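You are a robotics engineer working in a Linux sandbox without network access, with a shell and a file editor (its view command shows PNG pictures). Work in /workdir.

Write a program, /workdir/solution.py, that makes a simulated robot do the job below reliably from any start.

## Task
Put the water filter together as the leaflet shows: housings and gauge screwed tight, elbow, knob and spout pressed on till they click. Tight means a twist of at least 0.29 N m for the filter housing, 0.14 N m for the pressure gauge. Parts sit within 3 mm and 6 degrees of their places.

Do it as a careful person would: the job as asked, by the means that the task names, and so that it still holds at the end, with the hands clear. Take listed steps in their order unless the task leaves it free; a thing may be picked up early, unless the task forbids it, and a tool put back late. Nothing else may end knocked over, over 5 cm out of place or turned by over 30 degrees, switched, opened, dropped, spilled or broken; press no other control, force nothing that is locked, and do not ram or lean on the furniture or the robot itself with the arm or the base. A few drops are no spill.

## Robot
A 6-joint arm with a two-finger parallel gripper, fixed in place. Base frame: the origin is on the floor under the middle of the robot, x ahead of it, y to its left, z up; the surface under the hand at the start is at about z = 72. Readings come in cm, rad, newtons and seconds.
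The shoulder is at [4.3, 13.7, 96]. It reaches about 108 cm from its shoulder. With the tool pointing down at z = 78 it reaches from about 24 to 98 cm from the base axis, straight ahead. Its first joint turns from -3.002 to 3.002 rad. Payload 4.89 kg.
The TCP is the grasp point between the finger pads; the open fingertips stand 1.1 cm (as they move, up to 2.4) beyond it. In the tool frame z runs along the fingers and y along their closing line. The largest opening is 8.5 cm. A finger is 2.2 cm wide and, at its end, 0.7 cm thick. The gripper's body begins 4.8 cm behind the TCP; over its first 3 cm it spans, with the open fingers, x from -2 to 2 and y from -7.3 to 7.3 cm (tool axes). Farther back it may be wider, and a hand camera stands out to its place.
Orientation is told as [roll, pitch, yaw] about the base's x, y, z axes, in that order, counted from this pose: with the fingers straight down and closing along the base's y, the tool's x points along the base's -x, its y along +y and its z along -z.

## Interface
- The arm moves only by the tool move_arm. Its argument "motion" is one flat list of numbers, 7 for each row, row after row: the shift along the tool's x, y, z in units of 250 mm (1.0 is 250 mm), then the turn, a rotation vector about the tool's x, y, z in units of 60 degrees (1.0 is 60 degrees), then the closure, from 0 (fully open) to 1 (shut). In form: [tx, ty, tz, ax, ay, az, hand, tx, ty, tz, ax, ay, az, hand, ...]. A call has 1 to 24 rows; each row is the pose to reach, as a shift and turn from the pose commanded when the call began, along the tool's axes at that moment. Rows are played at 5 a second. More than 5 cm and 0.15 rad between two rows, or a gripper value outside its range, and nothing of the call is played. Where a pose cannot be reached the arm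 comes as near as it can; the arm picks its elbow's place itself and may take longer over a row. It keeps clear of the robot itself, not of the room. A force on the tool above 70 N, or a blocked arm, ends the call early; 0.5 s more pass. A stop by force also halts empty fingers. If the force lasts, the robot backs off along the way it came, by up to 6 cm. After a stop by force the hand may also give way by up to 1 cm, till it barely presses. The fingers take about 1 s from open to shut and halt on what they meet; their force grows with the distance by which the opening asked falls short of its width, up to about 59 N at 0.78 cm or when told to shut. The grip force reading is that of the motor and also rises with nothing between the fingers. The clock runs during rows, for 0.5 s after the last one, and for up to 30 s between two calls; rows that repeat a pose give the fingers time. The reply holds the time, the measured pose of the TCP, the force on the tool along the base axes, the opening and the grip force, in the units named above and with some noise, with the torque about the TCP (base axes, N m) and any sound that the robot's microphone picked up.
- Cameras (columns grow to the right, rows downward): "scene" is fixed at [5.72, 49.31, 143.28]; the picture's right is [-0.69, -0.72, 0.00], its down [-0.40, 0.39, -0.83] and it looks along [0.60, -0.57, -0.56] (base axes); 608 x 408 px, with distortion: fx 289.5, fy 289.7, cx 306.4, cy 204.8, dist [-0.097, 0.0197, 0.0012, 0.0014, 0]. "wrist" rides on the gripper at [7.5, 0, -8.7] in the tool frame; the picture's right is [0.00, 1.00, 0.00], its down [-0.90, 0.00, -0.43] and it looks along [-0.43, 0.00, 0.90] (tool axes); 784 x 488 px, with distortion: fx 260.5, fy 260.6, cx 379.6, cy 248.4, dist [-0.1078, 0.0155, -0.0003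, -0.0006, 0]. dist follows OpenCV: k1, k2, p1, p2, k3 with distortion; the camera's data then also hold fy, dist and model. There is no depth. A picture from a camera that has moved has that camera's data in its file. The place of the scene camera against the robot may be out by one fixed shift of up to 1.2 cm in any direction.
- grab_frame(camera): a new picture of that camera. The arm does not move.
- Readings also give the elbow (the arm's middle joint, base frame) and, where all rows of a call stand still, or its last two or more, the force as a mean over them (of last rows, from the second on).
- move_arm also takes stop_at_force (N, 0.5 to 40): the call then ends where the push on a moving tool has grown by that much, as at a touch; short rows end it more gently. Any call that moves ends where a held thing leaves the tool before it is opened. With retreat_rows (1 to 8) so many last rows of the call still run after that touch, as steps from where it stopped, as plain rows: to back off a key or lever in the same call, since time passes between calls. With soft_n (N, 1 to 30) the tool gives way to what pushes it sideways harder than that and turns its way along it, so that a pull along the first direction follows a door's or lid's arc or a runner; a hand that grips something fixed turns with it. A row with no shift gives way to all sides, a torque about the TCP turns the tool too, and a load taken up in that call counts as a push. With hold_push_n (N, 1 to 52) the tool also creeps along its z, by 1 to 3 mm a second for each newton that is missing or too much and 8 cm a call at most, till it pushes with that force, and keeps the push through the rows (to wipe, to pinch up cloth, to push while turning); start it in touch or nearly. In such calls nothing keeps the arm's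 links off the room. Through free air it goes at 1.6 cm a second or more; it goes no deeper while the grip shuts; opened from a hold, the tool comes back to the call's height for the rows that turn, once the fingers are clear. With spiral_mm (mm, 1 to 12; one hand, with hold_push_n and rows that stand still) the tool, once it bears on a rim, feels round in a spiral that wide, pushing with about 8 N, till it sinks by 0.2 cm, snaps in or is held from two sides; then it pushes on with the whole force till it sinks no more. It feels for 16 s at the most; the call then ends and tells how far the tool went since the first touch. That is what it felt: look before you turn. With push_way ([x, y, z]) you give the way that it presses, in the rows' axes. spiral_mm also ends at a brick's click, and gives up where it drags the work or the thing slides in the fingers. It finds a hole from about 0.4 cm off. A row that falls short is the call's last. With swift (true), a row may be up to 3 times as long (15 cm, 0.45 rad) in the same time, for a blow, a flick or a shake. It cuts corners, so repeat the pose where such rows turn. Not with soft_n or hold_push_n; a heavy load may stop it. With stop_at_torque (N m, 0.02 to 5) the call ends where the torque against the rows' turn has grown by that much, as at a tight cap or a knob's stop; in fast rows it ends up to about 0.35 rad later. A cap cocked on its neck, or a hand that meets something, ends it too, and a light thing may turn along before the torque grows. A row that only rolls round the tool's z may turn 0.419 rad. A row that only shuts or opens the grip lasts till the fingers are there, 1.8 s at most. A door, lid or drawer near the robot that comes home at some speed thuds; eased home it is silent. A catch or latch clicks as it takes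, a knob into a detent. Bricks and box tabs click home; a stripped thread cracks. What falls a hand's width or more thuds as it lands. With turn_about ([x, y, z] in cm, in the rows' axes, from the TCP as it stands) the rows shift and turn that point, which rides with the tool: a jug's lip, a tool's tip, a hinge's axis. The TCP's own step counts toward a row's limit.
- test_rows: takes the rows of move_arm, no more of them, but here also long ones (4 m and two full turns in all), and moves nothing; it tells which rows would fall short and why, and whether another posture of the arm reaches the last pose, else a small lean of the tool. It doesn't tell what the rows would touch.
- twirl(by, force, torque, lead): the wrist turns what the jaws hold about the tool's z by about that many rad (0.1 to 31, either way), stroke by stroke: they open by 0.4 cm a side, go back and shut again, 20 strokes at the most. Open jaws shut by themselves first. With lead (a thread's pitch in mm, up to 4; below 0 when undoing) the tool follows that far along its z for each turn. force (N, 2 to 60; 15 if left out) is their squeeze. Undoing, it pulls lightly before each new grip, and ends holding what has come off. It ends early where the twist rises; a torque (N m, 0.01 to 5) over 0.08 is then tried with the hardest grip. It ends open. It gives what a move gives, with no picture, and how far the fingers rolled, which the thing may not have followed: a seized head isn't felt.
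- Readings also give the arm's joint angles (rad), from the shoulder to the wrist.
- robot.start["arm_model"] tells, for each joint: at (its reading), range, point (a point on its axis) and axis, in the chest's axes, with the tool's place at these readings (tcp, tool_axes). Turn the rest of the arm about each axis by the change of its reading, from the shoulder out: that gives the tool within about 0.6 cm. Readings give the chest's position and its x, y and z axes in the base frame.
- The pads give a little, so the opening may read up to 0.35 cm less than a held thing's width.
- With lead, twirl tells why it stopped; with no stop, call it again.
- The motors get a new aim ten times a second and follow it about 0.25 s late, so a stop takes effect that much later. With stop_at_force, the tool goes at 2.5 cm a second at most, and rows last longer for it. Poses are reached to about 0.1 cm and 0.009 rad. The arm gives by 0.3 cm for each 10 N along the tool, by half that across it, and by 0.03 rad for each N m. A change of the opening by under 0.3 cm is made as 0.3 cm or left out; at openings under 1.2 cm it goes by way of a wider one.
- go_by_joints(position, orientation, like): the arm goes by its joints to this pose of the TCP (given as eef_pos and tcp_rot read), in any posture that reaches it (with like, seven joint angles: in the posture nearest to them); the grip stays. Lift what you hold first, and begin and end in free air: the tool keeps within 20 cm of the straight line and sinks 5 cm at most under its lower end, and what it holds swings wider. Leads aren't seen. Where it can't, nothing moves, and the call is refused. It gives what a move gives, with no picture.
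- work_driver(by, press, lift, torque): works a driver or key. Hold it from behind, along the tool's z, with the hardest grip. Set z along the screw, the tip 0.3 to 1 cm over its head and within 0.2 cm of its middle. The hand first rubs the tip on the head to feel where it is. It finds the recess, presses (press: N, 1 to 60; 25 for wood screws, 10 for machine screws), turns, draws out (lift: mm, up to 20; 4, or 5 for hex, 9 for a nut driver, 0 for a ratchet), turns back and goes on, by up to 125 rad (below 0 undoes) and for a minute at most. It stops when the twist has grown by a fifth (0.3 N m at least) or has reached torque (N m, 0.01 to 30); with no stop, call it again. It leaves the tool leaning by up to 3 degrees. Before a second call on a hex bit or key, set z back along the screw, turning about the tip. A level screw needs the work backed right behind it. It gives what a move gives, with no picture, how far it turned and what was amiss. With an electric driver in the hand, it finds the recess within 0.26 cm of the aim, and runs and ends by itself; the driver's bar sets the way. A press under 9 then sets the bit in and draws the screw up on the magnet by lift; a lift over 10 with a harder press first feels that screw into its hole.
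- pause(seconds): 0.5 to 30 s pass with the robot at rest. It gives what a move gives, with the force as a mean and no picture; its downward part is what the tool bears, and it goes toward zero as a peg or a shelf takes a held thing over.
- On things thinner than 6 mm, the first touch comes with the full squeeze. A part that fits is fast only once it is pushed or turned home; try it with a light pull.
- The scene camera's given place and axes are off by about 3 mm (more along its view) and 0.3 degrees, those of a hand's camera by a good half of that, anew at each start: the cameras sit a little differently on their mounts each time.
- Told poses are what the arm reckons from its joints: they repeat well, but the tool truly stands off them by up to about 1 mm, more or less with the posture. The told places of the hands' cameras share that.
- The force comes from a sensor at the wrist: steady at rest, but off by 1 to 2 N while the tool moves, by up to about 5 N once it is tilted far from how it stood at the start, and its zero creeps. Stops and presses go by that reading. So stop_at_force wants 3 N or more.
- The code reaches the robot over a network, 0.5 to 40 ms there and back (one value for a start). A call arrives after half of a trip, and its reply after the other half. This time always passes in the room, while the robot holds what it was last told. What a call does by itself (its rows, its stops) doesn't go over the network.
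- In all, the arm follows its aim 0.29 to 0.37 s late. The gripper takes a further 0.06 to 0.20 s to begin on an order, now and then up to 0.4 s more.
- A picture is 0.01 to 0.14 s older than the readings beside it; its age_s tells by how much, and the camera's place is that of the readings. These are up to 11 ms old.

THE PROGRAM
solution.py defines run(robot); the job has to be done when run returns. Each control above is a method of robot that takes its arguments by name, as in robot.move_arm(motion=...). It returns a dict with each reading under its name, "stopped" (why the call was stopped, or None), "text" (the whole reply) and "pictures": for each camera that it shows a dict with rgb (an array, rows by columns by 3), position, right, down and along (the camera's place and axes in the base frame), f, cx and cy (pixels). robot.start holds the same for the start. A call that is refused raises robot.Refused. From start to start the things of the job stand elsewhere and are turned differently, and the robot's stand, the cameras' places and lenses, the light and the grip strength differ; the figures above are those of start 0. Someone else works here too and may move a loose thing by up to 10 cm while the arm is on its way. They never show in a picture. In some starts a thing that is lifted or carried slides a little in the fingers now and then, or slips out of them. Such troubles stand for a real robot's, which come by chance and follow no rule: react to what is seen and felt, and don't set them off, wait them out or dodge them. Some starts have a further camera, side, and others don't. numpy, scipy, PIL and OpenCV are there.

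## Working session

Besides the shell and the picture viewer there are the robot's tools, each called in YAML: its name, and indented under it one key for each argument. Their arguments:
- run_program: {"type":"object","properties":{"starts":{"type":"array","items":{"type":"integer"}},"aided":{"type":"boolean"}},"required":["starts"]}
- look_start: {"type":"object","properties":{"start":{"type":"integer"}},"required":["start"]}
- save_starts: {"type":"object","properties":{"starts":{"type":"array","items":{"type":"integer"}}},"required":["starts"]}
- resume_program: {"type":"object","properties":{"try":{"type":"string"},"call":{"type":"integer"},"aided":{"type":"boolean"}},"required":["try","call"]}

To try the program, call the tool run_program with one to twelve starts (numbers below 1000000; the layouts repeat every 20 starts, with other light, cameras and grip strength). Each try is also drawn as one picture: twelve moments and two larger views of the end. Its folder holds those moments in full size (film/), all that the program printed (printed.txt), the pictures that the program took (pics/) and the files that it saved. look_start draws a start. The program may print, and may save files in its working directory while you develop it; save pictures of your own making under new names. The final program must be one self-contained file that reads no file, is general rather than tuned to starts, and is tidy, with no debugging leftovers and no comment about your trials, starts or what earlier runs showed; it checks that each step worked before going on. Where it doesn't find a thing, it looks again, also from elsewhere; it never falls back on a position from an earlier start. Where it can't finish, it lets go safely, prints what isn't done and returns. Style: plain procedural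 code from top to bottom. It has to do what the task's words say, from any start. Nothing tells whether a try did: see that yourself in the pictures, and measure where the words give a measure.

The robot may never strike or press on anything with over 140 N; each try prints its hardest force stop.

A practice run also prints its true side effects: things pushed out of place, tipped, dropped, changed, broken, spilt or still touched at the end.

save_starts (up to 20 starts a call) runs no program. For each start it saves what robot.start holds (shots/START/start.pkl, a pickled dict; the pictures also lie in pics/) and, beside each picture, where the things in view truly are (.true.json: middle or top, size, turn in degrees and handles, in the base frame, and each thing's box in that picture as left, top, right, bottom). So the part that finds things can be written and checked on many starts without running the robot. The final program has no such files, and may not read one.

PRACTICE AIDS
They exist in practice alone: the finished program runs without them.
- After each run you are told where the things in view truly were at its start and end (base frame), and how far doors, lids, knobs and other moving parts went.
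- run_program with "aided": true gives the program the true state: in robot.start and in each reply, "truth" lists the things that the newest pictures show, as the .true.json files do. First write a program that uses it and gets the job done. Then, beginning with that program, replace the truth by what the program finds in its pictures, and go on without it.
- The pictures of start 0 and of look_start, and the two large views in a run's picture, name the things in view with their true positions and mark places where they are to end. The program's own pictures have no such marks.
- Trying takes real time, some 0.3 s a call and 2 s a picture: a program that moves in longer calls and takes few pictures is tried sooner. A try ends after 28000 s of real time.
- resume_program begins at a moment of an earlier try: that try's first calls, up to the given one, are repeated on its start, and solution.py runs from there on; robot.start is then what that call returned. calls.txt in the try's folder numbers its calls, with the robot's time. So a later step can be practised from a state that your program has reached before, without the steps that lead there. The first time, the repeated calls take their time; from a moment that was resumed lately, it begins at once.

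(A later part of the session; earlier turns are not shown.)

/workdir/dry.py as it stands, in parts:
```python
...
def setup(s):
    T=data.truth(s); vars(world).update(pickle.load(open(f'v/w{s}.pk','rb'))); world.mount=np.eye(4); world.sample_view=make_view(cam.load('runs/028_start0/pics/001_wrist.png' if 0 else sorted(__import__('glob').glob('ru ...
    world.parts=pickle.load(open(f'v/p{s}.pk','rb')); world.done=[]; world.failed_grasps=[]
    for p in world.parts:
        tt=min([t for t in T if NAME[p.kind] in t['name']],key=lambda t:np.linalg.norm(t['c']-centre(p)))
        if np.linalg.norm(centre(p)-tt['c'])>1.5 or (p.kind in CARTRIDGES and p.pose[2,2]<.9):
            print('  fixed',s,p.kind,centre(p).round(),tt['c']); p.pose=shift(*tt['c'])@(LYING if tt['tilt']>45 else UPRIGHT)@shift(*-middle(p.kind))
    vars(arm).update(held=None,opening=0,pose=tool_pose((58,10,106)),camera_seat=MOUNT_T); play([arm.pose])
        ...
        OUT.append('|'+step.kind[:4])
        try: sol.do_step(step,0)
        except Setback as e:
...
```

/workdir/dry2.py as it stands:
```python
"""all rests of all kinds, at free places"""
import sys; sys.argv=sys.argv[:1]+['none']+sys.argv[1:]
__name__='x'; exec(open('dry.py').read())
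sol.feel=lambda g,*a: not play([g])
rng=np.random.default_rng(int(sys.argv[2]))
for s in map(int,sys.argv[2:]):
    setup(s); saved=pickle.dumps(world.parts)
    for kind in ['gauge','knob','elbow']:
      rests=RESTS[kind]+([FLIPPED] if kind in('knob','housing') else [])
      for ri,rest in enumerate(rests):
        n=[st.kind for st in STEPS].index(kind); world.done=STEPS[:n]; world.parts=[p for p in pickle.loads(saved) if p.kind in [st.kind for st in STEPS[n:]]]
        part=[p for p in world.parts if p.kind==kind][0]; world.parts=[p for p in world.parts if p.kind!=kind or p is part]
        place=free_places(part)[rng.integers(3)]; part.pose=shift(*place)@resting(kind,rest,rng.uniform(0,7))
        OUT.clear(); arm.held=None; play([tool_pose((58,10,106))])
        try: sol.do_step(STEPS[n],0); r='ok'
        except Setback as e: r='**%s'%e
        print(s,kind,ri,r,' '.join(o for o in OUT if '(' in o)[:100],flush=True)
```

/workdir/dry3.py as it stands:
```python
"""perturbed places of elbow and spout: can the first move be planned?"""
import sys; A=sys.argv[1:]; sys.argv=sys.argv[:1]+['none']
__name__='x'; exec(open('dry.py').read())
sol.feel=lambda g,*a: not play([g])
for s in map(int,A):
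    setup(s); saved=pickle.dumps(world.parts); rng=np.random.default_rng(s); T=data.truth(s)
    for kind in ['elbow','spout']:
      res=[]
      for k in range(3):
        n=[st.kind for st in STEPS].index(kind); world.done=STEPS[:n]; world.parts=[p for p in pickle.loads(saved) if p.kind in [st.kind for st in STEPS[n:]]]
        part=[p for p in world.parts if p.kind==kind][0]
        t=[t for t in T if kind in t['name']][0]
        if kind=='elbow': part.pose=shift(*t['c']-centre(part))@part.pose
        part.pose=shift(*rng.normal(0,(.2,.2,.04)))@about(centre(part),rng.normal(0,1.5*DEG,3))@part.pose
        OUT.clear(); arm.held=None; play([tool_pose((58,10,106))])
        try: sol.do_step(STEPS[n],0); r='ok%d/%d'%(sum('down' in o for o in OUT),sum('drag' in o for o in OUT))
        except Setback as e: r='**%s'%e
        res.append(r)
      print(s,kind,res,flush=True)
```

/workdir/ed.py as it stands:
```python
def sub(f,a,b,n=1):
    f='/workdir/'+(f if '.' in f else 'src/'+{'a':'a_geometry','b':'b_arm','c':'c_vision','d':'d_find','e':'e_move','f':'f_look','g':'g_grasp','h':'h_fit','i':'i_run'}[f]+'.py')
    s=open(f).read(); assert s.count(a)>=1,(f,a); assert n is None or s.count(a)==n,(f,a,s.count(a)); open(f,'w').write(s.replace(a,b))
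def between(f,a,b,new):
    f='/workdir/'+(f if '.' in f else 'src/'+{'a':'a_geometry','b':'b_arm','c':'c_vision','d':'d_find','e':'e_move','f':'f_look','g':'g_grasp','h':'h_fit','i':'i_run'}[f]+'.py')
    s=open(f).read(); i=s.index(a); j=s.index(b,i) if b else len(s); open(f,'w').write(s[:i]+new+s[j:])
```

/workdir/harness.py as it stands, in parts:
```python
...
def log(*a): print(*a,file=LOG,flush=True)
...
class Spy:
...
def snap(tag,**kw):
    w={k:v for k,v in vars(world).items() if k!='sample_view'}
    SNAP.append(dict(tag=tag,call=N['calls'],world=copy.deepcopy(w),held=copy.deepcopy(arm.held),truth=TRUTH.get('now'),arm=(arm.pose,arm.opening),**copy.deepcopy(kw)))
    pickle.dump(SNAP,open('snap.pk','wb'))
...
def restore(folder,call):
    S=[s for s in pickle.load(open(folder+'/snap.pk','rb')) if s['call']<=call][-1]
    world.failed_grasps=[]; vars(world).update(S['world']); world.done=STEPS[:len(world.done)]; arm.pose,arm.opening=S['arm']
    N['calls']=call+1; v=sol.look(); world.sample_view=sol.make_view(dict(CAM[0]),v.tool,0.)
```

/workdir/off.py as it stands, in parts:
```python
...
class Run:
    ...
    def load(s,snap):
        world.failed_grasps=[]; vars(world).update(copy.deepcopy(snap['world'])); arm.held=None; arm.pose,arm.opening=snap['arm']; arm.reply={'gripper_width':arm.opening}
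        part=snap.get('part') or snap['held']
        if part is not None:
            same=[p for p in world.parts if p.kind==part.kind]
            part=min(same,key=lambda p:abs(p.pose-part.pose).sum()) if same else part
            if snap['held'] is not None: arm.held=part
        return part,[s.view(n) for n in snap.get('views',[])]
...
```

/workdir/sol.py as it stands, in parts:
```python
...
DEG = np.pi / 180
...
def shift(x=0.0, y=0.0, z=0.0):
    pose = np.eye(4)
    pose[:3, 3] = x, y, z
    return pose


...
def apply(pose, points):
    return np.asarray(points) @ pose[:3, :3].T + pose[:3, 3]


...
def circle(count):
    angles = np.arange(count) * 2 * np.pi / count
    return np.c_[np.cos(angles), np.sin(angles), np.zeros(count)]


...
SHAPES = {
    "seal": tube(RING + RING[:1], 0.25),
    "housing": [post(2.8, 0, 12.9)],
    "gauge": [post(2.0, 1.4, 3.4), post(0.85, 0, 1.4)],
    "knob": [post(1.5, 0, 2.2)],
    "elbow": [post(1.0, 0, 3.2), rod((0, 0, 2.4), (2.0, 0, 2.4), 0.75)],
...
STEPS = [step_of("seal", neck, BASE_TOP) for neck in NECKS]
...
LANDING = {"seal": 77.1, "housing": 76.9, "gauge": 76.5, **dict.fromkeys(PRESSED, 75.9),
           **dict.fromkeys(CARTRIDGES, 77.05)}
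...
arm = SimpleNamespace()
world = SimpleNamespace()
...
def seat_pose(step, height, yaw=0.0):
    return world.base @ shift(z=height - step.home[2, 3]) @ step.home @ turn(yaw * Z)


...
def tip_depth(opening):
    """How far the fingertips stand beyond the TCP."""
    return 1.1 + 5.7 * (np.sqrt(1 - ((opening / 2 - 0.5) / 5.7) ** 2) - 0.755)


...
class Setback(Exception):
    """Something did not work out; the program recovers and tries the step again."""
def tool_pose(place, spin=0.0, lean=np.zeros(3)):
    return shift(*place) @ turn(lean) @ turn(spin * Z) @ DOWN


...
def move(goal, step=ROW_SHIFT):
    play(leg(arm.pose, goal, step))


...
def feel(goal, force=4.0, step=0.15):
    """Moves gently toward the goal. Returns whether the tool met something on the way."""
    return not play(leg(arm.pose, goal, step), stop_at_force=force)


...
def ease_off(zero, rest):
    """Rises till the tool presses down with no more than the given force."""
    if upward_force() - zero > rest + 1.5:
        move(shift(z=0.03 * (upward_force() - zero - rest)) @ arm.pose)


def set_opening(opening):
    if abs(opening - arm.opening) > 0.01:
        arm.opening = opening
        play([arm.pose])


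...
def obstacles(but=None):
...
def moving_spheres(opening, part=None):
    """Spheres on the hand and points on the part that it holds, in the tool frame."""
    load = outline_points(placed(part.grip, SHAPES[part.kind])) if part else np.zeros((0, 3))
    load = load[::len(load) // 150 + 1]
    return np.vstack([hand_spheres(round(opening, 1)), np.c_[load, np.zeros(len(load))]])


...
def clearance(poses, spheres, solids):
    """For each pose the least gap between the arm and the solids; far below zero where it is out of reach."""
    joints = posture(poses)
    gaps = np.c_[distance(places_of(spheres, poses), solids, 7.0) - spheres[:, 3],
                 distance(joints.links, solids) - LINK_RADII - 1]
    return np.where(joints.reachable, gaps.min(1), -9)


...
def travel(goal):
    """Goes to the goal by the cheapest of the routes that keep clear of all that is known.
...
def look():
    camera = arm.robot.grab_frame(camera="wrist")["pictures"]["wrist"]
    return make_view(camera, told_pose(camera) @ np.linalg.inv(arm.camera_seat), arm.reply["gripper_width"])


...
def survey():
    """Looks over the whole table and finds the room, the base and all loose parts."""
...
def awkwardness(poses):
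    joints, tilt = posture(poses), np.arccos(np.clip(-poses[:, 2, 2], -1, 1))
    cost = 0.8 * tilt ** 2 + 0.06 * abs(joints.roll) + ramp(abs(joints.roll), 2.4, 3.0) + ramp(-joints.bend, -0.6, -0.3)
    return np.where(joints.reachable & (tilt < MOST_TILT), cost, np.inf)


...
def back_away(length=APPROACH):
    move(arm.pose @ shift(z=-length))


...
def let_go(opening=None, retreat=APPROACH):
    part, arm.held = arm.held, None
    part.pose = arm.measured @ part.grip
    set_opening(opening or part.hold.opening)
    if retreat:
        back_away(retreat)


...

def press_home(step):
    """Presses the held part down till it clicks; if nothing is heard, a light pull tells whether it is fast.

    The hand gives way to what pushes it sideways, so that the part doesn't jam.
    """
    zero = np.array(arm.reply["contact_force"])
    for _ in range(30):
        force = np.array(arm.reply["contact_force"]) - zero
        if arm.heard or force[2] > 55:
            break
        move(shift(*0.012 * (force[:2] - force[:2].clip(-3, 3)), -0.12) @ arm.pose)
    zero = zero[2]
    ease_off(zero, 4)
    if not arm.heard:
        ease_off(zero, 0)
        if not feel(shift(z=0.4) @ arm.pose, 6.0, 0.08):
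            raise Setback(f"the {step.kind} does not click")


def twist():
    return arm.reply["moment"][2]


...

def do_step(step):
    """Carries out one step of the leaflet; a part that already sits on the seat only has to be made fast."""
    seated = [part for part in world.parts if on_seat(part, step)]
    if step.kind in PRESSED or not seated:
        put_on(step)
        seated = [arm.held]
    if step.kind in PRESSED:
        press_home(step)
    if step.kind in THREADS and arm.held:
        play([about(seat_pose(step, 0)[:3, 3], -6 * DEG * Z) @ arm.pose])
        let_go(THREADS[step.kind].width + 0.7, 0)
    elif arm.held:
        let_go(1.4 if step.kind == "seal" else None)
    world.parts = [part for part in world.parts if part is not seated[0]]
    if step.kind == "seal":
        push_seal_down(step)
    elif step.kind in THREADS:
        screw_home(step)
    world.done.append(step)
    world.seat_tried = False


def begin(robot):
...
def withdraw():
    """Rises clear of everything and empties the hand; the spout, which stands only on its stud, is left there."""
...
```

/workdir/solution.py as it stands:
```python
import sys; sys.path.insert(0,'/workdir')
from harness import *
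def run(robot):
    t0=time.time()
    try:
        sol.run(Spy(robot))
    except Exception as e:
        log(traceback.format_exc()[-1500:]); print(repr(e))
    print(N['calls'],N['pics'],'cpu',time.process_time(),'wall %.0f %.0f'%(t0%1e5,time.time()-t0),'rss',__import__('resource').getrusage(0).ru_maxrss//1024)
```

```bash
cd /workdir && for f in runs/0{28,30,31,35}_start*/log.txt; do echo -n "$(echo $f | cut -d/ -f2) "; python3 - "$f" <<'EOF'
import sys,re
kind=None; last=None; out=[]
for l in open(sys.argv[1]):
    if l.startswith('STEP'): kind=l.split()[2]; mx=0; z0=None
    if l.startswith('LANDED'): mx=0; z0=None
    m=re.match(r'\s+#\d+ .*?\[(\S+) (\S+) (\S+)\] r .* F \[(\S+) (\S+) (\S+)\] M .* w (\S+) (\S+)',l)
    if m and kind in('knob','elbow','spout'):
        F=float(m[6]); mx=max(mx,F)
        if z0 is None: z0=float(m[3])
        if 'snap' in l: out.append('%s %.0fN dz%.2f side%.0f g%.0f'%(kind,mx,z0-float(m[3]),abs(complex(float(m[4]),float(m[5]))),float(m[8])))
print(' | '.join(out))
EOF
done
```

```text
028_start0 
028_start1 knob 20N dz16.40 side2 g43 | elbow 36N dz15.50 side9 g43 | spout 20N dz6.36 side7 g57
028_start3 
030_start3 knob 24N dz0.13 side4 g55 | elbow 26N dz0.16 side7 g56 | spout 22N dz-5.56 side10 g57
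030_start4 knob 26N dz0.13 side6 g52 | elbow 29N dz0.17 side4 g53 | spout 24N dz-6.23 side5 g54
030_start5 knob 20N dz0.13 side2 g55 | elbow 28N dz0.15 side10 g55 | spout 19N dz-6.60 side8 g56
030_start6 knob 27N dz0.14 side3 g62 | elbow 28N dz0.18 side5 g63
030_start7 knob 25N dz0.12 side4 g55 | elbow 28N dz0.20 side10 g54 | spout 16N dz-6.17 side14 g56
030_start8 knob 22N dz0.12 side5 g48 | elbow 26N dz0.13 side7 g48
031_start26 knob 23N dz0.10 side5 g51 | elbow 28N dz0.15 side7 g39 | spout 11N dz-9.04 side3 g53
031_start28 knob 34N dz0.36 side10 g47
031_start31 knob 35N dz0.18 side11 g45 | elbow 29N dz0.14 side9 g46 | spout 25N dz-6.02 side8 g46
031_start32 knob 29N dz0.13 side10 g45 | elbow 32N dz0.18 side4 g46 | spout 19N dz-6.94 side2 g47
031_start35 knob 25N dz0.13 side3 g46 | elbow 38N dz0.35 side8 g47 | spout 19N dz-5.78 side7 g48
031_start38 knob 18N dz0.13 side5 g45 | elbow 27N dz0.13 side4 g45 | spout 22N dz-7.07 side5 g46
031_start39 knob 36N dz0.14 side5 g60 | elbow 40N dz0.51 side9 g60 | spout 22N dz-9.75 side5 g61
035_start44 knob 33N dz0.14 side5 g52 | elbow 36N dz0.14 side12 g42 | spout 11N dz-9.18 side3 g53
035_start48 knob 37N dz0.42 side11 g40 | elbow 40N dz0.54 side7 g45 | spout 14N dz-5.84 side1 g52
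035_start52 knob 17N dz0.13 side6 g53 | elbow 25N dz0.14 side7 g54 | spout 17N dz-6.44 side7 g55
035_start55 
035_start56 knob 21N dz0.15 side1 g62 | elbow 40N dz0.57 side6 g62 | spout 24N dz-6.63 side1 g64
035_start57 knob 26N dz0.13 side8 g58 | elbow 24N dz0.15 side5 g59 | spout 15N dz-6.22 side4 g59
035_start58 knob 24N dz0.12 side5 g37 | elbow 38N dz0.49 side10 g38 | spout 14N dz-6.88 side8 g47
035_start60 
```

```bash
cd /workdir && cat > e1.py <<'EOF'
from ed import *
between('h','def press_home(step):','def twist():','''def press_till_click():
    """Bears down harder and harder, giving way sideways, till there is a click or the hand slides. Tells if it clicked."""
    zero, height = np.array(arm.reply["contact_force"]), arm.measured[2, 3]
    for _ in range(30):
        force = arm.reply["contact_force"] - zero
        if arm.heard or force[2] > 55 or arm.measured[2, 3] < height - 0.45:
            break
        move(shift(*0.012 * (force[:2] - force[:2].clip(-3, 3)), -0.12) @ arm.pose)
    ease_off(zero[2], 4)
    ease_off(zero[2], 4 if arm.heard else 0)
    return bool(arm.heard)


def holds_fast():
    """Whether the held part withstands a light pull."""
    pose = arm.pose
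    fast = feel(shift(z=0.4) @ pose, 6.0, 0.08)
    move(pose)
    return fast


def press_on_top(step):
    """Lets go of the part and presses on its top with the shut fingertips. Tells if it clicked."""
    part = arm.held
    let_go()
    part.pose = seat_pose(step, LANDING[step.kind])
    top = apply(part.pose, 2 * SHAPES[step.kind][0][1][1] * Z)
    poses = np.array([tool_pose(top, spin, lean) @ shift(z=-tip_depth(0))
                      for spin in YAWS for lean in [0 * X, *circle(8) * 5 * DEG]])
    gaps = clearance(poses, moving_spheres(0), obstacles(but=part))
    pose = poses[np.argmin(awkwardness(poses) + 100 * (1 + poses[:, 2, 2]) + 3 * np.maximum(1 - gaps, 0))]
    set_opening(0)
    travel(shift(z=2) @ pose)
    clicked = feel(shift(z=-0.5) @ pose, 3.0, 0.2) and press_till_click()
    back_away()
    return clicked


def press_home(step):
    """Presses the held part on. If it slides in the fingers before it clicks, it is pressed from above."""
    if not (press_till_click() or holds_fast() or step.kind != "spout" and press_on_top(step)):
        raise Setback(f"the {step.kind} does not click")


''')
for f in ('dry.py','dry2.py','dry3.py'):
    s=open(f).read().replace('STEPS[n],0)','STEPS[n])').replace('do_step(step,0)','do_step(step)').replace("world.done=[]; world.failed_grasps=[]","world.done=[]; world.failed_grasps=[]; world.setbacks=0"); open(f,'w').write(s)
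sub('off.py','world.failed_grasps=[];','world.failed_grasps=[]; world.setbacks=0;')
sub('harness.py','world.failed_grasps=[]; vars(world)','world.failed_grasps=[]; world.doubted_places=[]; world.setbacks=0; vars(world)')
EOF
python e1.py && ./build.sh && cat dev2.py; ls *.py | tr '\n' ' '; grep -l restore *.py | head; grep -n "STEP 1[01]" runs/035_start48/log.txt; sed -n '665,670p;781,785p' runs/035_start48/calls.txt
```

```text
import sys; sys.path.insert(0,'/workdir')
from harness import *
def run(robot):
    try:
        order=[11,10]; STEPS[:]=[STEPS[i] for i in order]+[s for i,s in enumerate(STEPS) if i not in order]
        sol.begin(Spy(robot)); sol.survey()
        try: sol.do_step(STEPS[0],0)
        except Setback as e: log('PRINT',e); sol.withdraw()
        part=[p for p in world.parts if p.kind=='knob'][0]
        for rests,yaws in (([UPRIGHT],YAWS),([LYING,LYING.T],(0,np.pi)),([FLIPPED],YAWS)):
            keep=part.pose; views=sol.inspect(part)
            if part.pose[:3,2]@keep[:3,2]<0: part.pose=part.pose@about(middle('knob'),np.pi*X)
            found=sol.table_plan(part,table_poses(part,rests,yaws))
            if not found: break
            sol.pick(part,found[0],views); sol.set_down(found[1])
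        views=sol.inspect(part)
    except Exception as e:
        log(traceback.format_exc()[-1500:]); print(repr(e))
base_geo.py cam.py data.py dev.py dev2.py devfull.py dry.py dry2.py dry3.py e1.py e2.py ed.py fit0.py harness.py lib0.py lib1.py off.py reg.py sheet.py sol.py sol_034plus.py solution.py t1.py t10.py t11.py t12.py t13.py t14.py t15.py t16.py t17.py t18.py t19.py t2.py t20.py t21.py t22.py t23.py t24.py t25.py t26.py t27.py t28.py t29.py t3.py t30.py t31.py t32.py t33.py t4.py t5.py t6.py t7.py t8.py t9.py harness.py
1331:STEP 10 knob call 667 cpu 101
1556:STEP 10 knob call 783 cpu 123
1656:STEP 11 elbow call 831 cpu 127
665 1103.0 s move_arm
666 1104.4 s move_arm
667 1105.4 s move_arm
668 1106.6 s move_arm
669 1109.0 s move_arm
670 1110.0 s move_arm
781 1255.3 s move_arm
782 1256.3 s move_arm
783 1256.3 s grab_frame
784 1274.0 s move_arm
785 1274.0 s grab_frame
```

```bash
cd /workdir && grep -n "STEP\|PRINT\|WITHDRAW" runs/035_start60/log.txt | head -12; python3 - <<'EOF'
import pickle,sys
sys.path.insert(0,'/workdir')
for pre in ('035_start60','035_start48'):
    S=pickle.load(open(f'/workdir/runs/{pre}/snap.pk','rb')); print([(s['tag'],s['call']) for s in S if s['tag'] in('step','survey')])
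EOF
sed -n '1,3p' runs/035_start60/calls.txt; wc -l runs/035_start60/calls.txt
```

```text
1:WITHDRAW call 1 held None
61:STEP 0 seal call 37 cpu 38
135:STEP 1 seal call 73 cpu 40
186:PRINT Step 2: the part slipped out of the fingers
187:WITHDRAW call 98 held None
277:STEP 1 seal call 153 cpu 88
396:STEP 2 seal call 213 cpu 90
407:PRINT Step 3: no seal is to be seen
408:WITHDRAW call 218 held None
498:STEP 2 seal call 273 cpu 133
503:PRINT Step 3: no seal is to be seen
504:WITHDRAW call 275 held None
[('survey', 37), ('step', 37), ('step', 73), ('survey', 153), ('step', 153), ('step', 213), ('survey', 273), ('step', 273), ('survey', 338), ('step', 338), ('survey', 394), ('step', 394), ('survey', 457), ('step', 457), ('survey', 511), ('step', 511)]
[('survey', 40), ('step', 40), ('step', 77), ('step', 122), ('step', 165), ('step', 200), ('step', 230), ('step', 260), ('step', 328), ('step', 397), ('step', 505), ('survey', 566), ('step', 566), ('step', 667), ('survey', 783), ('step', 783), ('step', 831), ('step', 950)]
1 0.0 s grab_frame
2 1.5 s move_arm
3 3.2 s move_arm
518 runs/035_start60/calls.txt
```

```bash
cd /workdir && cat > dev3.py <<'EOF'
import sys; sys.path.insert(0,'/workdir')
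from harness import *
def run(robot):
    try:
        R=Spy(robot); sol.begin(R)
        if robot.start['time']<800:
            restore('/workdir/runs/035_start60',213); world.setbacks=1
            sol.withdraw(); sol.survey(); sol.do_step(STEPS[2])
        else:
            restore('/workdir/runs/035_start48',783)
            real=sol.press_till_click
            sol.press_till_click=lambda: False if arm.held else real()
            for i in (10,11): sol.do_step(STEPS[i])
            sol.withdraw(); sol.look()
        print('ok')
    except Exception as e:
        log(traceback.format_exc()[-1500:]); print(repr(e))
EOF
cp dev3.py solution.py
```

```text
(no output)
```

resume_program:
  try: "035_start60"
  call: 213
  aided: true

```text
start 60: the program ran to its end; ended at 599 s after 110 calls; force stops 0; side effects: none; picture: runs/036_start60/film.png
truly, at the start (base frame, cm): filter base middle [81.6, 14.9, 75.4], turned -91.0 degrees; housing seal middle [68.0, 49.6, 73.6], turned -87.0 degrees; sediment cartridge middle [78.5, -8.3, 77.8], turned -18.0 degrees; housing seal middle [68.4, 42.5, 73.6], turned -87.0 degrees; carbon cartridge middle [72.8, -20.7, 77.8], turned -150.0 degrees; housing seal middle [68.7, 35.4, 73.6], turned -87.0 degrees; softener cartridge middle [67.9, 21.3, 77.2], turned 59.0 degrees; filter housing middle [56.4, 21.3, 74.8], turned -161.0 degrees; filter housing middle [76.4, 42.9, 79.0], turned -87.0 degrees; filter housing middle [77.6, 50.5, 75.4], turned -108.0 degrees; inlet elbow middle [67.2, 12.4, 72.9], turned 160.0 degrees; pressure gauge middle [87.6, -20.6, 73.6], turned 65.0 degrees; valve knob middle [67.4, -7.6, 73.7], turned -1.0 degrees; swan spout middle [78.8, -30.9, 72.8],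 turned 174.0 degrees; draining tray middle [69.8, -15.2, 72.9], turned -88.0 degrees
truly, at the end (base frame, cm): filter base middle [81.6, 14.9, 75.4], turned -91.0 degrees; housing seal middle [84.3, 14.8, 75.7], turned -84.0 degrees; sediment cartridge middle [78.5, -8.3, 77.8], turned -18.0 degrees; housing seal middle [84.3, 6.0, 75.7], turned -162.0 degrees; carbon cartridge middle [72.8, -20.7, 77.8], turned -150.0 degrees; housing seal middle [84.5, 23.6, 75.7], turned -148.0 degrees; softener cartridge middle [67.9, 21.3, 77.2], turned 59.0 degrees; filter housing middle [56.4, 21.3, 74.8], turned -161.0 degrees; filter housing middle [76.4, 42.9, 79.0], turned -87.0 degrees; filter housing middle [77.7, 50.2, 75.4], turned -74.0 degrees; inlet elbow middle [67.2, 12.4, 72.9], turned 160.0 degrees; pressure gauge middle [87.6, -20.6, 73.6], turned 65.0 degrees; valve knob middle [67.4, -7.6, 73.7], turned -1.0 degrees; swan spout middle [78.8, -30.9, 72.8], turned 174.0 degrees; leaflet middle [99.2, 17.4, 85.3], turned -90.0 degrees; draining tray middle [69.8, -15.2, 72.9], turned -88.0 degrees
ok
```

resume_program:
  try: "035_start48"
  call: 783
  aided: true

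```text
start 48: the program ran to its end; ended at 1507 s after 179 calls; force stops 0; side effects: none; picture: runs/037_start48/film.png
truly, at the start (base frame, cm): filter base middle [81.4, 14.2, 75.4], turned -89.0 degrees; housing seal middle [68.5, 50.2, 73.6], turned -95.0 degrees; sediment cartridge middle [69.0, 8.1, 77.2], turned -180.0 degrees; housing seal middle [67.9, 43.1, 73.6], turned -95.0 degrees; carbon cartridge middle [81.2, -21.1, 77.8], turned -39.0 degrees; housing seal middle [67.3, 36.0, 73.6], turned -95.0 degrees; softener cartridge middle [61.2, 13.9, 77.2], turned -96.0 degrees; filter housing middle [80.5, 49.6, 79.0], turned -95.0 degrees; filter housing middle [75.9, 42.5, 79.0], turned -95.0 degrees; filter housing middle [53.5, 22.7, 74.8], turned 75.0 degrees; pressure gauge middle [75.1, -7.2, 74.3], turned -113.0 degrees; valve knob middle [95.3, -14.2, 73.1], turned -60.0 degrees; swan spout middle [78.5, -30.5, 73.4], turned 144.0 degrees
truly, at the end (base frame, cm): filter base middle [81.4, 14.2, 75.4], turned -89.0 degrees; housing seal middle [84.4, 5.5, 75.7], turned -106.0 degrees; sediment cartridge middle [84.0, 23.1, 82.3], turned 178.0 degrees; housing seal middle [84.2, 14.3, 75.7], turned -138.0 degrees; carbon cartridge middle [84.3, 14.2, 82.3], turned -8.0 degrees; housing seal middle [84.1, 23.1, 75.7], turned -118.0 degrees; softener cartridge middle [84.5, 5.5, 82.3], turned -110.0 degrees; filter housing middle [84.2, 14.2, 82.4], turned -161.0 degrees; filter housing middle [84.0, 23.0, 82.4], turned -113.0 degrees; filter housing middle [84.4, 5.5, 82.4], turned 148.0 degrees; inlet elbow middle [76.8, 25.9, 77.4], turned -91.0 degrees; pressure gauge middle [76.9, 18.5, 77.5], turned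 74.0 degrees; valve knob middle [77.1, 9.7, 76.9], turned -50.0 degrees; swan spout middle [78.5, -30.5, 73.4], turned 144.0 degrees; leaflet middle [99.8, 18.1, 85.3], turned -90.0 degrees; draining tray middle [72.4, 42.8, 72.7], turned -95.0 degrees
ok
```

```bash
cd /workdir; ./L 036_start60 | cut -c1-190; echo; ./L 037_start48 | cut -c1-190; grep -B44 "snap" runs/037_start48/log.txt | grep -v "#   e" | cut -c1-140 | head -30
```

```text
/workdir/runs/036_start60
WITHDRAW call 215 held None
BASE sup 0.87 seen [81.64 14.86] -0.58 known [81.66 14.85] -0.61 ([81.6, 14.9], -91.0)
SURVEY 41s base [81.66 14.85] -0.61 ([81.6, 14.9, 75.4], -91.0) mount [-0.04 0.04 -0.15] [-0.04 0.27 -0.19]
   soft1.88 knob2.16 elbo2.32 hous2.41 hous1.66 hous1.57 carb2.06 seal1.62 sedi1.61 gaug1.26 spou1.26
STEP 2 seal call 251 cpu 42
BASE sup 0.87 seen [81.66 14.83] -0.62 known [81.66 14.85] -0.61 ([81.6, 14.9], -91.0)
INSPECT 3s seal c[76.16 28.71 74.49] tilt 59.1 head 30.8 ERR[0.06 0.01 -0.01] ttilt 59.0 tyaw -135.0 merit 1.47 sup 0.61 agr 0.56 [20, 21, 22]
PLAN none 0.0s
PLAN none 2.8s
PLAN none 2.8s
PLAN 2.1s hold [0.97 -2.34 0.25] cost 0.03 tilt 0 spin 43 -> [54.00 8.31 74.89] tilt 32 spin 14
PLAN none 0.0s
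PLAN none 7.6s
PLAN none 7.5s
PLAN 2.0s hold [0.97 -2.34 0.25] cost 0.03 tilt 0 spin 43 -> [48.00 4.31 74.89] tilt 32 spin 14
PLAN none 0.0s
PLAN none 7.4s
PLAN none 7.5s
PLAN 2.0s hold [0.97 -2.34 0.25] cost 0.03 tilt 0 spin 43 -> [60.00 4.31 74.89] tilt 32 spin 14
PLAN none 0.0s
PLAN none 8.2s
PLAN none 8.2s
PLAN 2.0s hold [0.97 -2.34 0.25] cost 0.03 tilt 0 spin 43 -> [68.00 4.31 74.89] tilt 32 spin 14
PLAN none 0.0s
PLAN none 7.9s
PLAN none 8.0s
PLAN 1.9s hold [0.97 -2.34 0.25] cost 0.03 tilt 0 spin 43 -> [48.00 4.81 74.89] tilt 32 spin -166
PLAN none 0.0s
PLAN none 7.1s
PLAN none 7.2s
PLAN 1.9s hold [0.97 -2.34 0.25] cost 0.03 tilt 0 spin 43 -> [60.00 4.81 74.89] tilt 32 spin -166
PLAN none 0.0s
PLAN none 9.3s
PLAN none 8.9s
PLAN 1.8s hold [0.97 -2.34 0.25] cost 0.03 tilt 0 spin 43 -> [54.00 8.81 74.89] tilt 32 spin -166
PLAN none 0.0s
PLAN none 8.0s
PLAN none 8.0s
PLAN 1.7s hold [0.97 -2.34 0.25] cost 0.03 tilt 0 spin 43 -> [68.00 4.81 74.89] tilt 32 spin -166
PLAN none 0.0s
PLAN none 8.4s
PLAN none 8.1s
PLAN none 2.5s
PLAN none 2.5s
PLAN 1.9s hold [0.97 -2.34 0.25] cost 0.03 tilt 0 spin 43 -> [47.75 4.56 74.89] tilt 32 spin -76
PLAN none 0.0s
PLAN none 8.0s
PLAN none 8.0s
PLAN 1.9s hold [0.97 -2.34 0.25] cost 0.03 tilt 0 spin 43 -> [59.75 4.56 74.89] tilt 32 spin -76
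PLAN none 0.0s
PLAN none 9.3s
PLAN none 9.4s
PLAN 1.9s hold [0.97 -2.34 0.25] cost 0.03 tilt 0 spin 43 -> [67.75 4.56 74.89] tilt 32 spin -76
PLAN none 0.0s
PLAN none 8.9s
PLAN none 8.9s
PLAN 2.0s hold [0.97 -2.34 0.25] cost 0.03 tilt 0 spin 43 -> [53.75 8.56 74.89] tilt 32 spin -76
PLAN none 0.0s
PLAN none 8.6s
PLAN none 8.6s
PLAN 2.0s hold [0.97 -2.34 0.25] cost 0.03 tilt 0 spin 43 -> [68.25 4.56 74.89] tilt 32 spin 104
PLAN none 0.0s
PLAN none 10.5s
PLAN none 10.1s
PLAN 1.9s hold [0.97 -2.34 0.25] cost 0.03 tilt 0 spin 43 -> [60.25 4.56 74.89] tilt 32 spin 104
PLAN none 0.0s
PLAN none 8.1s
PLAN none 8.2s
PLAN none 2.6s
PLAN none 2.6s
PLAN 2.0s hold [0.97 -2.34 0.25] cost 0.03 tilt 0 spin 43 -> [67.82 4.39 74.89] tilt 32 spin -31
PLAN none 0.0s
PLAN none 8.5s
PLAN none 8.4s
PLAN 1.9s hold [0.97 -2.34 0.25] cost 0.03 tilt 0 spin 43 -> [59.82 4.39 74.89] tilt 32 spin -31
PLAN none 0.0s
PLAN none 8.6s
PLAN none 8.5s
PLAN 1.9s hold [0.97 -2.34 0.25] cost 0.03 tilt 0 spin 43 -> [47.82 4.39 74.89] tilt 32 spin -31
PLAN none 0.0s
PLAN none 7.6s
PLAN none 7.6s
PLAN 1.9s hold [0.97 -2.34 0.25] cost 0.03 tilt 0 spin 43 -> [53.82 8.39 74.89] tilt 32 spin -31
PLAN none 0.0s
PLAN none 7.7s
PLAN none 7.7s
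PLAN 2.0s hold [0.97 -2.34 0.25] cost 0.03 tilt 0 spin 43 -> [54.18 8.39 74.89] tilt 32 spin 59
PLAN none 0.0s
PLAN none 7.0s
PLAN none 6.8s
PLAN 1.9s hold [0.97 -2.34 0.25] cost 0.03 tilt 0 spin 43 -> [68.18 4.39 74.89] tilt 32 spin 59
PLAN none 0.0s
PLAN none 8.9s
PLAN none 8.9s
PLAN 1.9s hold [0.97 -2.34 0.25] cost 0.03 tilt 0 spin 43 -> [60.18 4.39 74.89] tilt 32 spin 59
PLAN none 0.0s
PLAN none 8.8s
PLAN none 8.4s
PLAN 1.8s hold [0.97 -2.34 0.25] cost 0.03 tilt 0 spin 43 -> [47.82 4.74 74.89] tilt 32 spin -121
PLAN none 0.0s
PLAN none 7.5s
PLAN none 7.2s
PLAN 1.8s hold [0.97 -2.34 0.25] cost 0.03 tilt 0 spin 43 -> [59.82 4.74 74.89] tilt 32 spin -121
PLAN none 0.0s
PLAN none 9.1s
PLAN none 8.9s
PLAN 1.8s hold [0.97 -2.34 0.25] cost 0.03 tilt 0 spin 43 -> [67.82 4.74 74.89] tilt 32 spin -121
PLAN none 0.0s
PLAN none 8.2s
PLAN none 8.2s
PLAN 1.8s hold [0.97 -2.34 0.25] cost 0.03 tilt 0 spin 43 -> [53.82 8.74 74.89] tilt 32 spin -121
PLAN none 0.0s
PLAN none 8.3s
PLAN none 8.4s
PLAN 1.8s hold [0.97 -2.34 0.25] cost 0.47 tilt 0 spin -137 -> [60.18 4.74 74.89] tilt 32 spin -31
PLAN none 0.0s
PLAN none 8.1s
PLAN none 8.0s
PLAN 1.8s hold [0.97 -2.34 0.25] cost 0.47 tilt 0 spin -137 -> [54.18 8.74 74.89] tilt 32 spin -31
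PLAN none 0.0s
PLAN none 6.4s
PLAN none 6.3s
PLAN 1.8s hold [0.97 -2.34 0.25] cost 0.47 tilt 0 spin -137 -> [68.18 4.74 74.89] tilt 32 spin -31
PLAN none 0.0s
PLAN none 9.5s
PLAN none 10.0s
PLAN none 2.6s
PLAN none 2.6s
PLAN 2.5s hold [0.97 -2.34 0.25] cost 0.03 tilt 0 spin 43 -> [47.88 4.38 74.38] tilt 0 spin -17
HOVER True seal c[76.15 28.70 74.49] tilt 58.8 head 30.8 ERR[0.05 -0.00 -0.01] ttilt 59.0 tyaw -135.0 sup 0.57 agr 0.38/0.53 23
REF seal c[76.18 28.67 74.49] tilt 58.8 head 30.8 ERR[0.18 -0.23 -0.21] ttilt 50.0 tyaw -133.0 w 0.72
GRIP 25 kept seal c[48.03 4.56 77.49] tilt 59.1 head -28.9 ERR[-0.17 -0.24 -0.21] ttilt 51.0 tyaw 167.0
INSPECT 2s seal c[47.69 3.78 72.21] tilt 0.4 head 0.2 ERR[-0.01 -0.02 0.01] ttilt 0.0 tyaw -178.0 merit 2.36 sup 0.70 agr 0.87 [26, 27, 28]
PLAN 0.0s hold [-0.97 -2.34 0.25] cost 0.01 tilt 0 spin -22 -> [84.29 5.99 80.00] tilt 0 spin -8
HOVER True seal c[47.69 3.77 72.23] tilt 0.7 head 1.0 ERR[-0.01 -0.03 0.03] ttilt 0.0 tyaw -178.0 sup 0.69 agr 0.94/0.91 29
REF seal c[47.69 3.76 72.23] tilt 0.7 head 0.2 ERR[-0.01 0.06 -0.07] ttilt 0.0 tyaw -179.0 w 0.79
GRIP 31 kept seal c[84.28 5.93 82.52] tilt 0.3 head 14.5 ERR[-0.02 0.03 -0.08] ttilt 1.0 tyaw -164.0

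/workdir/runs/037_start48
STEP 10 knob call 785 cpu 1
BASE sup 0.85 seen [81.53 14.22] 1.31 known [81.53 14.22] 1.33 ([81.4, 14.2], -89.0)
MOUTH 0.270
INSPECT 1s knob c[51.78 4.66 73.09] tilt 0.0 head -0.0 ERR[-0.02 0.06 -0.01] ttilt 0.0 tyaw -67.0 merit 2.31 sup 0.61 agr 0.85 [4, 5, 6]
PLAN 2.8s hold [0.00 0.00 1.30] cost 0.29 tilt 12 spin -14 -> [77.15 9.71 75.90] tilt 12 spin 3
HOVER True knob c[51.79 4.65 73.08] tilt 0.0 head -0.0 ERR[-0.01 0.05 -0.02] ttilt 0.0 tyaw -67.0 sup 0.60 agr 0.85/0.86 7
REF knob c[51.78 4.63 73.08] tilt 0.0 head -0.0 ERR[-0.02 0.03 -0.02] ttilt 0.0 tyaw -67.0 w 2.96
GRIP 9 kept knob c[77.13 9.61 81.49] tilt 0.3 head 16.1 ERR[-0.07 0.01 -0.01] ttilt 0.0 tyaw -50.0
LANDED 75.91
NOTE 830 None snap [-4.20 -0.30 22.80] 
PRESSED snap
STEP 11 elbow call 833 cpu 5
BASE sup 0.79 seen [81.51 14.23] 1.40 known [81.55 14.21] 1.30 ([81.4, 14.2], -89.0)
INSPECT 2s elbow c[99.29 -7.56 72.89] tilt 89.5 head -155.9 ERR[0.09 0.14 -0.01] ttilt 90.0 tyaw 27.0 merit 2.16 sup 0.56 agr 0.78 [11, 12, 13]
PLAN none 0.5s
PLAN none 0.6s
PLAN none 0.6s
PLAN 0.5s hold [0.00 0.00 1.60] cost 3.11 tilt 45 spin -156 -> [55.50 11.12 73.00] tilt 45 spin 0
PLAN none 1.0s
PLAN 0.2s hold [0.65 0.00 2.40] cost 1.16 tilt 35 spin -90 -> [51.88 4.23 72.00] tilt 55 spin -14
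HOVER True elbow c[99.34 -7.58 72.80] tilt 89.6 head -155.1 ERR[0.14 0.12 -0.10] ttilt 90.0 tyaw 27.0 sup 0.58 agr 0.87/0.83 14
REF elbow c[99.31 -7.51 72.80] tilt 89.6 head -155.1 ERR[0.11 0.09 -0.10] ttilt 90.0 tyaw 26.0 w 3.2
GRIP 16 kept elbow c[56.02 12.68 76.07] tilt 90.0 head -0.2 ERR[-0.18 -0.12 -0.13] ttilt 90.0 tyaw -179.0
INSPECT 1s elbow c[56.07 12.72 72.92] tilt 90.5 head -0.1 ERR[-0.13 0.02 0.02] ttilt 90.0 tyaw -179.0 merit 2.40 sup 0.72 agr 0.84 [17, 18, 19]
PLAN none 1.0s
PLAN 0.2s hold [0.65 0.00 2.40] cost 1.16 tilt 35 spin -90 -> [51.88 4.23 72.00] tilt 56 spin -14
HOVER True elbow c[56.08 12.72 72.93] tilt 89.7 head 0.2 ERR[-0.12 0.02 0.03] ttilt 90.0 tyaw -179.0 sup 0.72 agr 0.72/0.80 20
REF elbow c[56.05 12.72 72.93] tilt 89.7 head 0.2 ERR[-0.15 0.02 0.03] ttilt 90.0 tyaw -179.0 w 3.32
GRIP 22 kept elbow c[52.05 4.70 76.63] tilt 0.5 head 76.7 ERR[-0.05 -0.20 0.03] ttilt 0.0 tyaw -100.0
INSPECT 1s elbow c[52.07 4.73 73.59] tilt 0.0 head 81.0 ERR[-0.03 -0.17 -0.01] ttilt 0.0 tyaw -100.0 merit 2.26 sup 0.70 agr 0.81 [23, 24, 25]
PLAN 0.1s hold [0.65 0.00 2.40] cost 0.54 tilt 12 spin -9 -> [76.76 25.31 75.90] tilt 12 spin 1
HOVER True elbow c[52.07 4.73 73.57] tilt 0.0 head 81.3 ERR[-0.03 -0.17 -0.03] ttilt 0.0 tyaw -100.0 sup 0.71 agr 0.84/0.83 26
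REF elbow c[52.08 4.77 73.57] tilt 0.0 head 81.3 ERR[-0.02 -0.13 -0.03] ttilt 1.0 tyaw -100.0 w 3.32
GRIP 28 kept elbow c[76.69 25.87 81.98] tilt 0.1 head 91.2 ERR[-0.11 -0.13 -0.02] ttilt 1.0 tyaw -90.0
NOTE 929 6 None [0.40 0.80 0.20] stopped in row 2: it sank and bears again, or is h
LANDED 75.89
NOTE 957 None snap [-8.20 -3.10 47.00] 
PRESSED snap
WITHDRAW call 960 held None
GRIP 9 kept knob c[77.13 9.61 81.49] tilt 0.3 head 16.1 ERR[-0.07 0.01 -0.01] ttilt 0.0 tyaw -50.0
    #809 2  [76.82 9.60 83.20] r [-0.17 -12.09 2.12] F [-0.40 -0.50 0.10] M [0.09 -0.07 0.05] w 2.96 41.1  
    #810 2  [76.87 9.72 83.32] r [0.06 -11.40 2.64] F [-0.30 -1.20 -0.20] M [0.17 -0.10 0.05] w 2.96 41.2  
    #811 8 {'stop_at_force': 4.0} [76.88 9.71 80.17] r [0.06 -11.40 2.64] F [-0.50 -1.10 0.20] M [0.17 -0.12 0.05] w 2.96 41.9  
    #812 8 {'stop_at_force': 4.0} [76.81 9.70 79.16] r [0.06 -11.40 2.64] F [-0.40 -0.50 0.60] M [0.08 -0.09 0.05] w 2.96 41.9  
    #813 11 {'stop_at_force': 4.0} [76.84 9.68 78.75] r [0.06 -11.40 2.64] F [-0.30 -0.90 1.30] M [0.14 -0.09 0.03] w 2.96 41.5 stopped in r
LANDED 75.91
    #814 6 {'stop_at_force': 6.0} [76.83 9.69 79.08] r [0.06 -11.40 2.64] F [-0.20 -0.80 0.60] M [0.13 -0.06 0.02] w 2.96 41.8  
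    #815 1  [76.85 9.68 78.77] r [0.06 -11.40 2.64] F [-0.40 -1.10 0.40] M [0.17 -0.09 0.05] w 2.96 40.8  
    #816 1  [76.85 9.68 78.77] r [0.06 -11.40 2.64] F [-0.50 -0.90 0.50] M [0.14 -0.09 0.03] w 4.36 0.0  
    #817 2  [75.80 9.69 83.69] r [0.06 -11.52 2.64] F [-0.20 -1.20 -0.50] M [0.19 -0.07 0.04] w 4.36 0.1  
    #818 1  [75.79 9.69 83.57] r [0.00 -11.40 2.64] F [0.10 -0.70 -0.10] M [0.11 -0.02 0.03] w 0.0 40.6  
    #819 3  [76.89 9.77 82.51] r [0.17 -4.98 0.00] F [-0.20 -1.00 0.70] M [0.16 -0.06 0.05] w 0.0 41.1  
    #820 13 {'stop_at_force': 3.0} [76.95 9.76 80.59] r [0.17 -5.10 0.00] F [-0.10 -0.30 0.70] M [0.06 -0.04 0.02] w 0.0 40.5 stopped in row
    #821 1  [76.94 9.76 80.58] r [0.17 -4.98 0.00] F [-0.40 -0.50 2.60] M [0.09 -0.03 0.02] w 0.0 41.7  
    #822 1  [76.94 9.75 80.58] r [0.17 -4.98 0.00] F [-0.50 -0.60 4.80] M [0.09 0.02 0.02] w 0.0 41.3  
    #823 1  [76.94 9.75 80.57] r [0.17 -4.98 0.00] F [-0.70 -0.50 6.90] M [0.08 0.07 0.03] w 0.0 42.1  
    #824 1  [76.95 9.74 80.56] r [0.17 -4.98 0.00] F [-2.00 -0.50 11.10] M [0.08 0.07 0.02] w 0.0 41.7  
    #825 1  [76.95 9.74 80.55] r [0.17 -4.98 0.00] F [-2.60 -0.30 13.20] M [0.06 0.12 0.02] w 0.0 41.8  
    #826 1  [76.95 9.74 80.55] r [0.11 -4.98 0.00] F [-3.00 -0.50 15.20] M [0.10 0.15 0.02] w 0.0 41.7  
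    #827 1  [76.95 9.74 80.54] r [0.17 -4.98 0.00] F [-3.30 -0.20 17.10] M [0.06 0.21 0.01] w 0.0 41.8  
    #828 1  [76.95 9.73 80.54] r [0.11 -4.87 0.00] F [-3.90 -0.40 19.10] M [0.08 0.22 0.02] w 0.0 41.8  
    #829 1  [76.90 9.75 80.46] r [0.11 -4.87 0.00] F [-5.70 -0.50 20.70] M [0.10 0.26 0.02] w 0.0 41.8  
NOTE 830 None snap [-4.20 -0.30 22.80] 
    #830 1  [76.93 9.74 80.43] r [0.17 -4.98 -0.11] F [-4.20 -0.30 22.80] M [0.10 0.24 0.02] w 0.0 41.5  snap
    #831 1  [76.93 9.74 80.44] r [0.17 -4.98 -0.11] F [-2.30 -0.30 11.50] M [0.07 0.13 0.01] w 0.0 41.9  
    #832 1  [76.94 9.74 80.45] r [0.17 -4.98 -0.11] F [-1.00 -0.50 6.90] M [0.08 0.03 0.00] w 0.0 41.8  
    #833 2  [76.45 9.74 85.08] r [0.17 -5.10 0.00] F [-0.10 -1.00 -0.30] M [0.15 -0.06 0.01] w 0.0 41.2  
PRESSED snap
--
```

```bash
cd /workdir && grep -B48 "NOTE 957" runs/037_start48/log.txt | grep -v "#   e" | cut -c1-140 | tail -24; grep -B40 "snap" runs/035_start48/log.txt | grep -v "#   e" | cut -c1-140 | sed -n '22,44p'
```

```text
    #934 1  [75.38 25.86 84.88] r [0.92 -12.32 0.63] F [-0.50 -0.20 -0.50] M [0.05 -0.14 0.02] w 0.0 41.7  
    #935 7  [76.72 25.33 83.57] r [0.11 0.11 29.97] F [-0.20 -0.50 0.30] M [0.09 -0.05 0.01] w 0.0 41.3  
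    #936 13 {'stop_at_force': 3.0} [76.74 25.39 81.52] r [0.06 0.11 29.91] F [-1.30 -0.90 0.90] M [0.16 -0.22 0.03] w 0.0 41.7 stopped in ro
    #937 1  [76.74 25.40 81.51] r [0.06 0.11 29.91] F [-1.50 -1.30 2.70] M [0.21 -0.23 0.03] w 0.0 41.6  
    #938 1  [76.75 25.40 81.51] r [0.06 0.00 29.91] F [-1.60 -1.10 4.90] M [0.15 -0.19 0.02] w 0.0 41.8  
    #939 1  [76.76 25.40 81.51] r [0.06 0.00 29.91] F [-2.00 -1.10 7.00] M [0.16 -0.17 0.03] w 0.0 41.8  
    #940 1  [76.79 25.40 81.50] r [0.00 0.00 29.91] F [-3.10 -1.50 10.90] M [0.16 -0.17 0.03] w 0.0 41.5  
    #941 1  [76.78 25.39 81.50] r [0.00 -0.17 29.91] F [-1.80 -0.90 12.10] M [0.19 -0.16 0.04] w 0.0 42.2  
    #942 1  [76.80 25.37 81.49] r [0.00 0.00 29.91] F [-4.30 -1.50 14.60] M [0.14 -0.14 0.03] w 0.0 41.9  
    #943 1  [76.79 25.36 81.49] r [0.00 -0.23 29.91] F [-3.20 -1.10 16.30] M [0.18 -0.14 0.04] w 0.0 41.8  
    #944 1  [76.79 25.35 81.49] r [0.00 -0.23 29.91] F [-3.50 -0.80 18.30] M [0.15 -0.13 0.03] w 0.0 41.5  
    #945 1  [76.80 25.35 81.48] r [0.00 -0.23 29.91] F [-4.60 -1.20 22.10] M [0.18 -0.12 0.03] w 0.0 41.6  
    #946 1  [76.79 25.36 81.48] r [-0.11 -0.23 29.91] F [-4.30 -2.80 23.80] M [0.13 -0.10 0.04] w 0.0 41.4  
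    #947 1  [76.80 25.35 81.48] r [0.00 -0.23 29.91] F [-5.20 -1.30 26.00] M [0.12 -0.04 0.03] w 0.0 41.3  
    #948 1  [76.79 25.37 81.48] r [-0.11 -0.23 29.91] F [-5.40 -3.00 27.60] M [0.12 -0.07 0.03] w 0.0 42.2  
    #949 1  [76.79 25.37 81.47] r [-0.23 -0.23 29.91] F [-5.80 -3.20 29.80] M [0.10 -0.05 0.03] w 0.0 41.8  
    #950 1  [76.80 25.37 81.47] r [-0.23 -0.23 29.91] F [-6.10 -3.20 31.90] M [0.06 0.00 0.02] w 0.0 42.0  
    #951 1  [76.80 25.37 81.47] r [-0.23 -0.23 29.91] F [-7.10 -3.30 35.50] M [0.05 0.06 0.02] w 0.0 41.5  
    #952 1  [76.79 25.36 81.47] r [-0.17 -0.40 29.85] F [-6.10 -2.40 36.90] M [0.06 -0.04 0.03] w 0.0 41.6  
    #953 1  [76.78 25.36 81.46] r [-0.17 -0.40 29.85] F [-6.30 -2.60 38.50] M [0.09 -0.01 0.02] w 0.0 41.8  
    #954 1  [76.79 25.36 81.46] r [-0.17 -0.52 29.85] F [-6.60 -2.70 40.90] M [0.11 0.02 0.03] w 0.0 41.5  
    #955 1  [76.79 25.37 81.46] r [-0.17 -0.40 29.85] F [-7.10 -2.70 42.80] M [0.09 0.03 0.03] w 0.0 42.6  
    #956 1  [76.80 25.37 81.45] r [-0.17 -0.40 29.85] F [-7.50 -2.40 44.50] M [0.04 0.07 0.03] w 0.0 41.7  
NOTE 957 None snap [-8.20 -3.10 47.00] 
    #828 1  [76.91 9.68 78.20] r [-0.11 -12.49 3.04] F [-10.80 -0.50 36.80] M [0.12 -0.06 0.10] w 2.92 39.9  snap
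    #829 1  [76.91 9.68 78.20] r [-0.11 -12.43 3.04] F [-7.30 -2.40 17.20] M [0.16 -0.22 0.10] w 2.92 39.8  
PRESSED snap
--
    #927 1  [76.49 25.91 80.04] r [-0.11 -12.20 1.32] F [-0.40 -0.10 4.20] M [0.02 -0.08 0.04] w 3.32 45.3  
    #928 1  [76.50 25.91 80.03] r [-0.06 -12.32 1.32] F [-1.30 -0.10 7.70] M [-0.01 -0.08 0.03] w 3.32 45.5  
    #929 1  [76.49 25.91 80.03] r [0.00 -12.49 1.26] F [-0.20 0.30 9.30] M [0.06 -0.15 0.05] w 3.32 45.1  
    #930 1  [76.50 25.92 80.03] r [-0.11 -12.32 1.32] F [-2.00 -0.40 11.90] M [-0.01 -0.06 0.03] w 3.32 45.7  
    #931 1  [76.49 25.92 80.03] r [-0.11 -12.49 1.32] F [-1.00 0.70 13.40] M [-0.03 -0.09 0.02] w 3.32 44.7  
    #932 1  [76.49 25.92 80.03] r [-0.11 -12.61 1.32] F [-1.10 0.70 15.50] M [-0.04 -0.07 0.03] w 3.32 45.6  
    #933 1  [76.48 25.92 80.02] r [-0.11 -12.61 1.32] F [-2.40 0.30 19.20] M [-0.04 -0.05 0.03] w 3.32 45.2  
    #934 1  [76.48 25.92 80.02] r [-0.11 -12.61 1.32] F [-2.80 0.30 21.00] M [-0.06 -0.04 0.03] w 3.32 45.2  
    #935 1  [76.48 25.93 80.02] r [-0.11 -12.72 1.32] F [-3.00 0.20 22.70] M [-0.08 -0.01 0.03] w 3.32 45.8  
    #936 1  [76.48 25.93 80.02] r [-0.23 -12.72 1.32] F [-3.70 0.00 24.50] M [-0.08 -0.01 0.03] w 3.32 45.5  
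    #937 1  [76.49 25.94 79.99] r [-0.11 -12.78 1.32] F [-4.20 0.50 27.90] M [-0.10 0.00 0.01] w 3.28 45.0  
    #938 1  [76.50 25.96 79.98] r [-0.11 -12.78 1.32] F [-4.60 0.10 28.30] M [-0.11 -0.01 0.01] w 3.32 45.5  
    #939 1  [76.50 25.97 79.96] r [-0.23 -12.89 1.20] F [-5.90 -0.40 31.60] M [-0.11 -0.02 0.00] w 3.32 45.2  
    #940 1  [76.51 25.97 79.96] r [-0.23 -13.01 1.20] F [-6.00 -0.30 33.50] M [-0.17 -0.01 -0.02] w 3.32 46.1  
    #941 1  [76.50 25.97 79.94] r [-0.23 -13.24 1.26] F [-3.50 0.90 35.20] M [-0.15 -0.09 0.00] w 3.32 46.1  
    #942 1  [76.50 25.98 79.89] r [-0.23 -13.29 1.32] F [-3.80 0.90 36.30] M [-0.16 -0.18 0.02] w 3.32 46.7  
    #943 1  [76.52 25.98 79.86] r [-0.23 -13.29 1.32] F [-3.80 1.00 36.40] M [-0.19 -0.15 0.01] w 3.32 45.8  
    #944 1  [76.55 25.99 79.78] r [-0.34 -13.29 1.32] F [-3.80 0.80 37.70] M [-0.20 -0.12 0.00] w 3.32 46.1  
    #945 1  [76.54 25.98 79.67] r [-0.40 -13.41 1.32] F [-3.70 -1.40 39.00] M [-0.25 -0.19 0.02] w 3.32 46.4  
```

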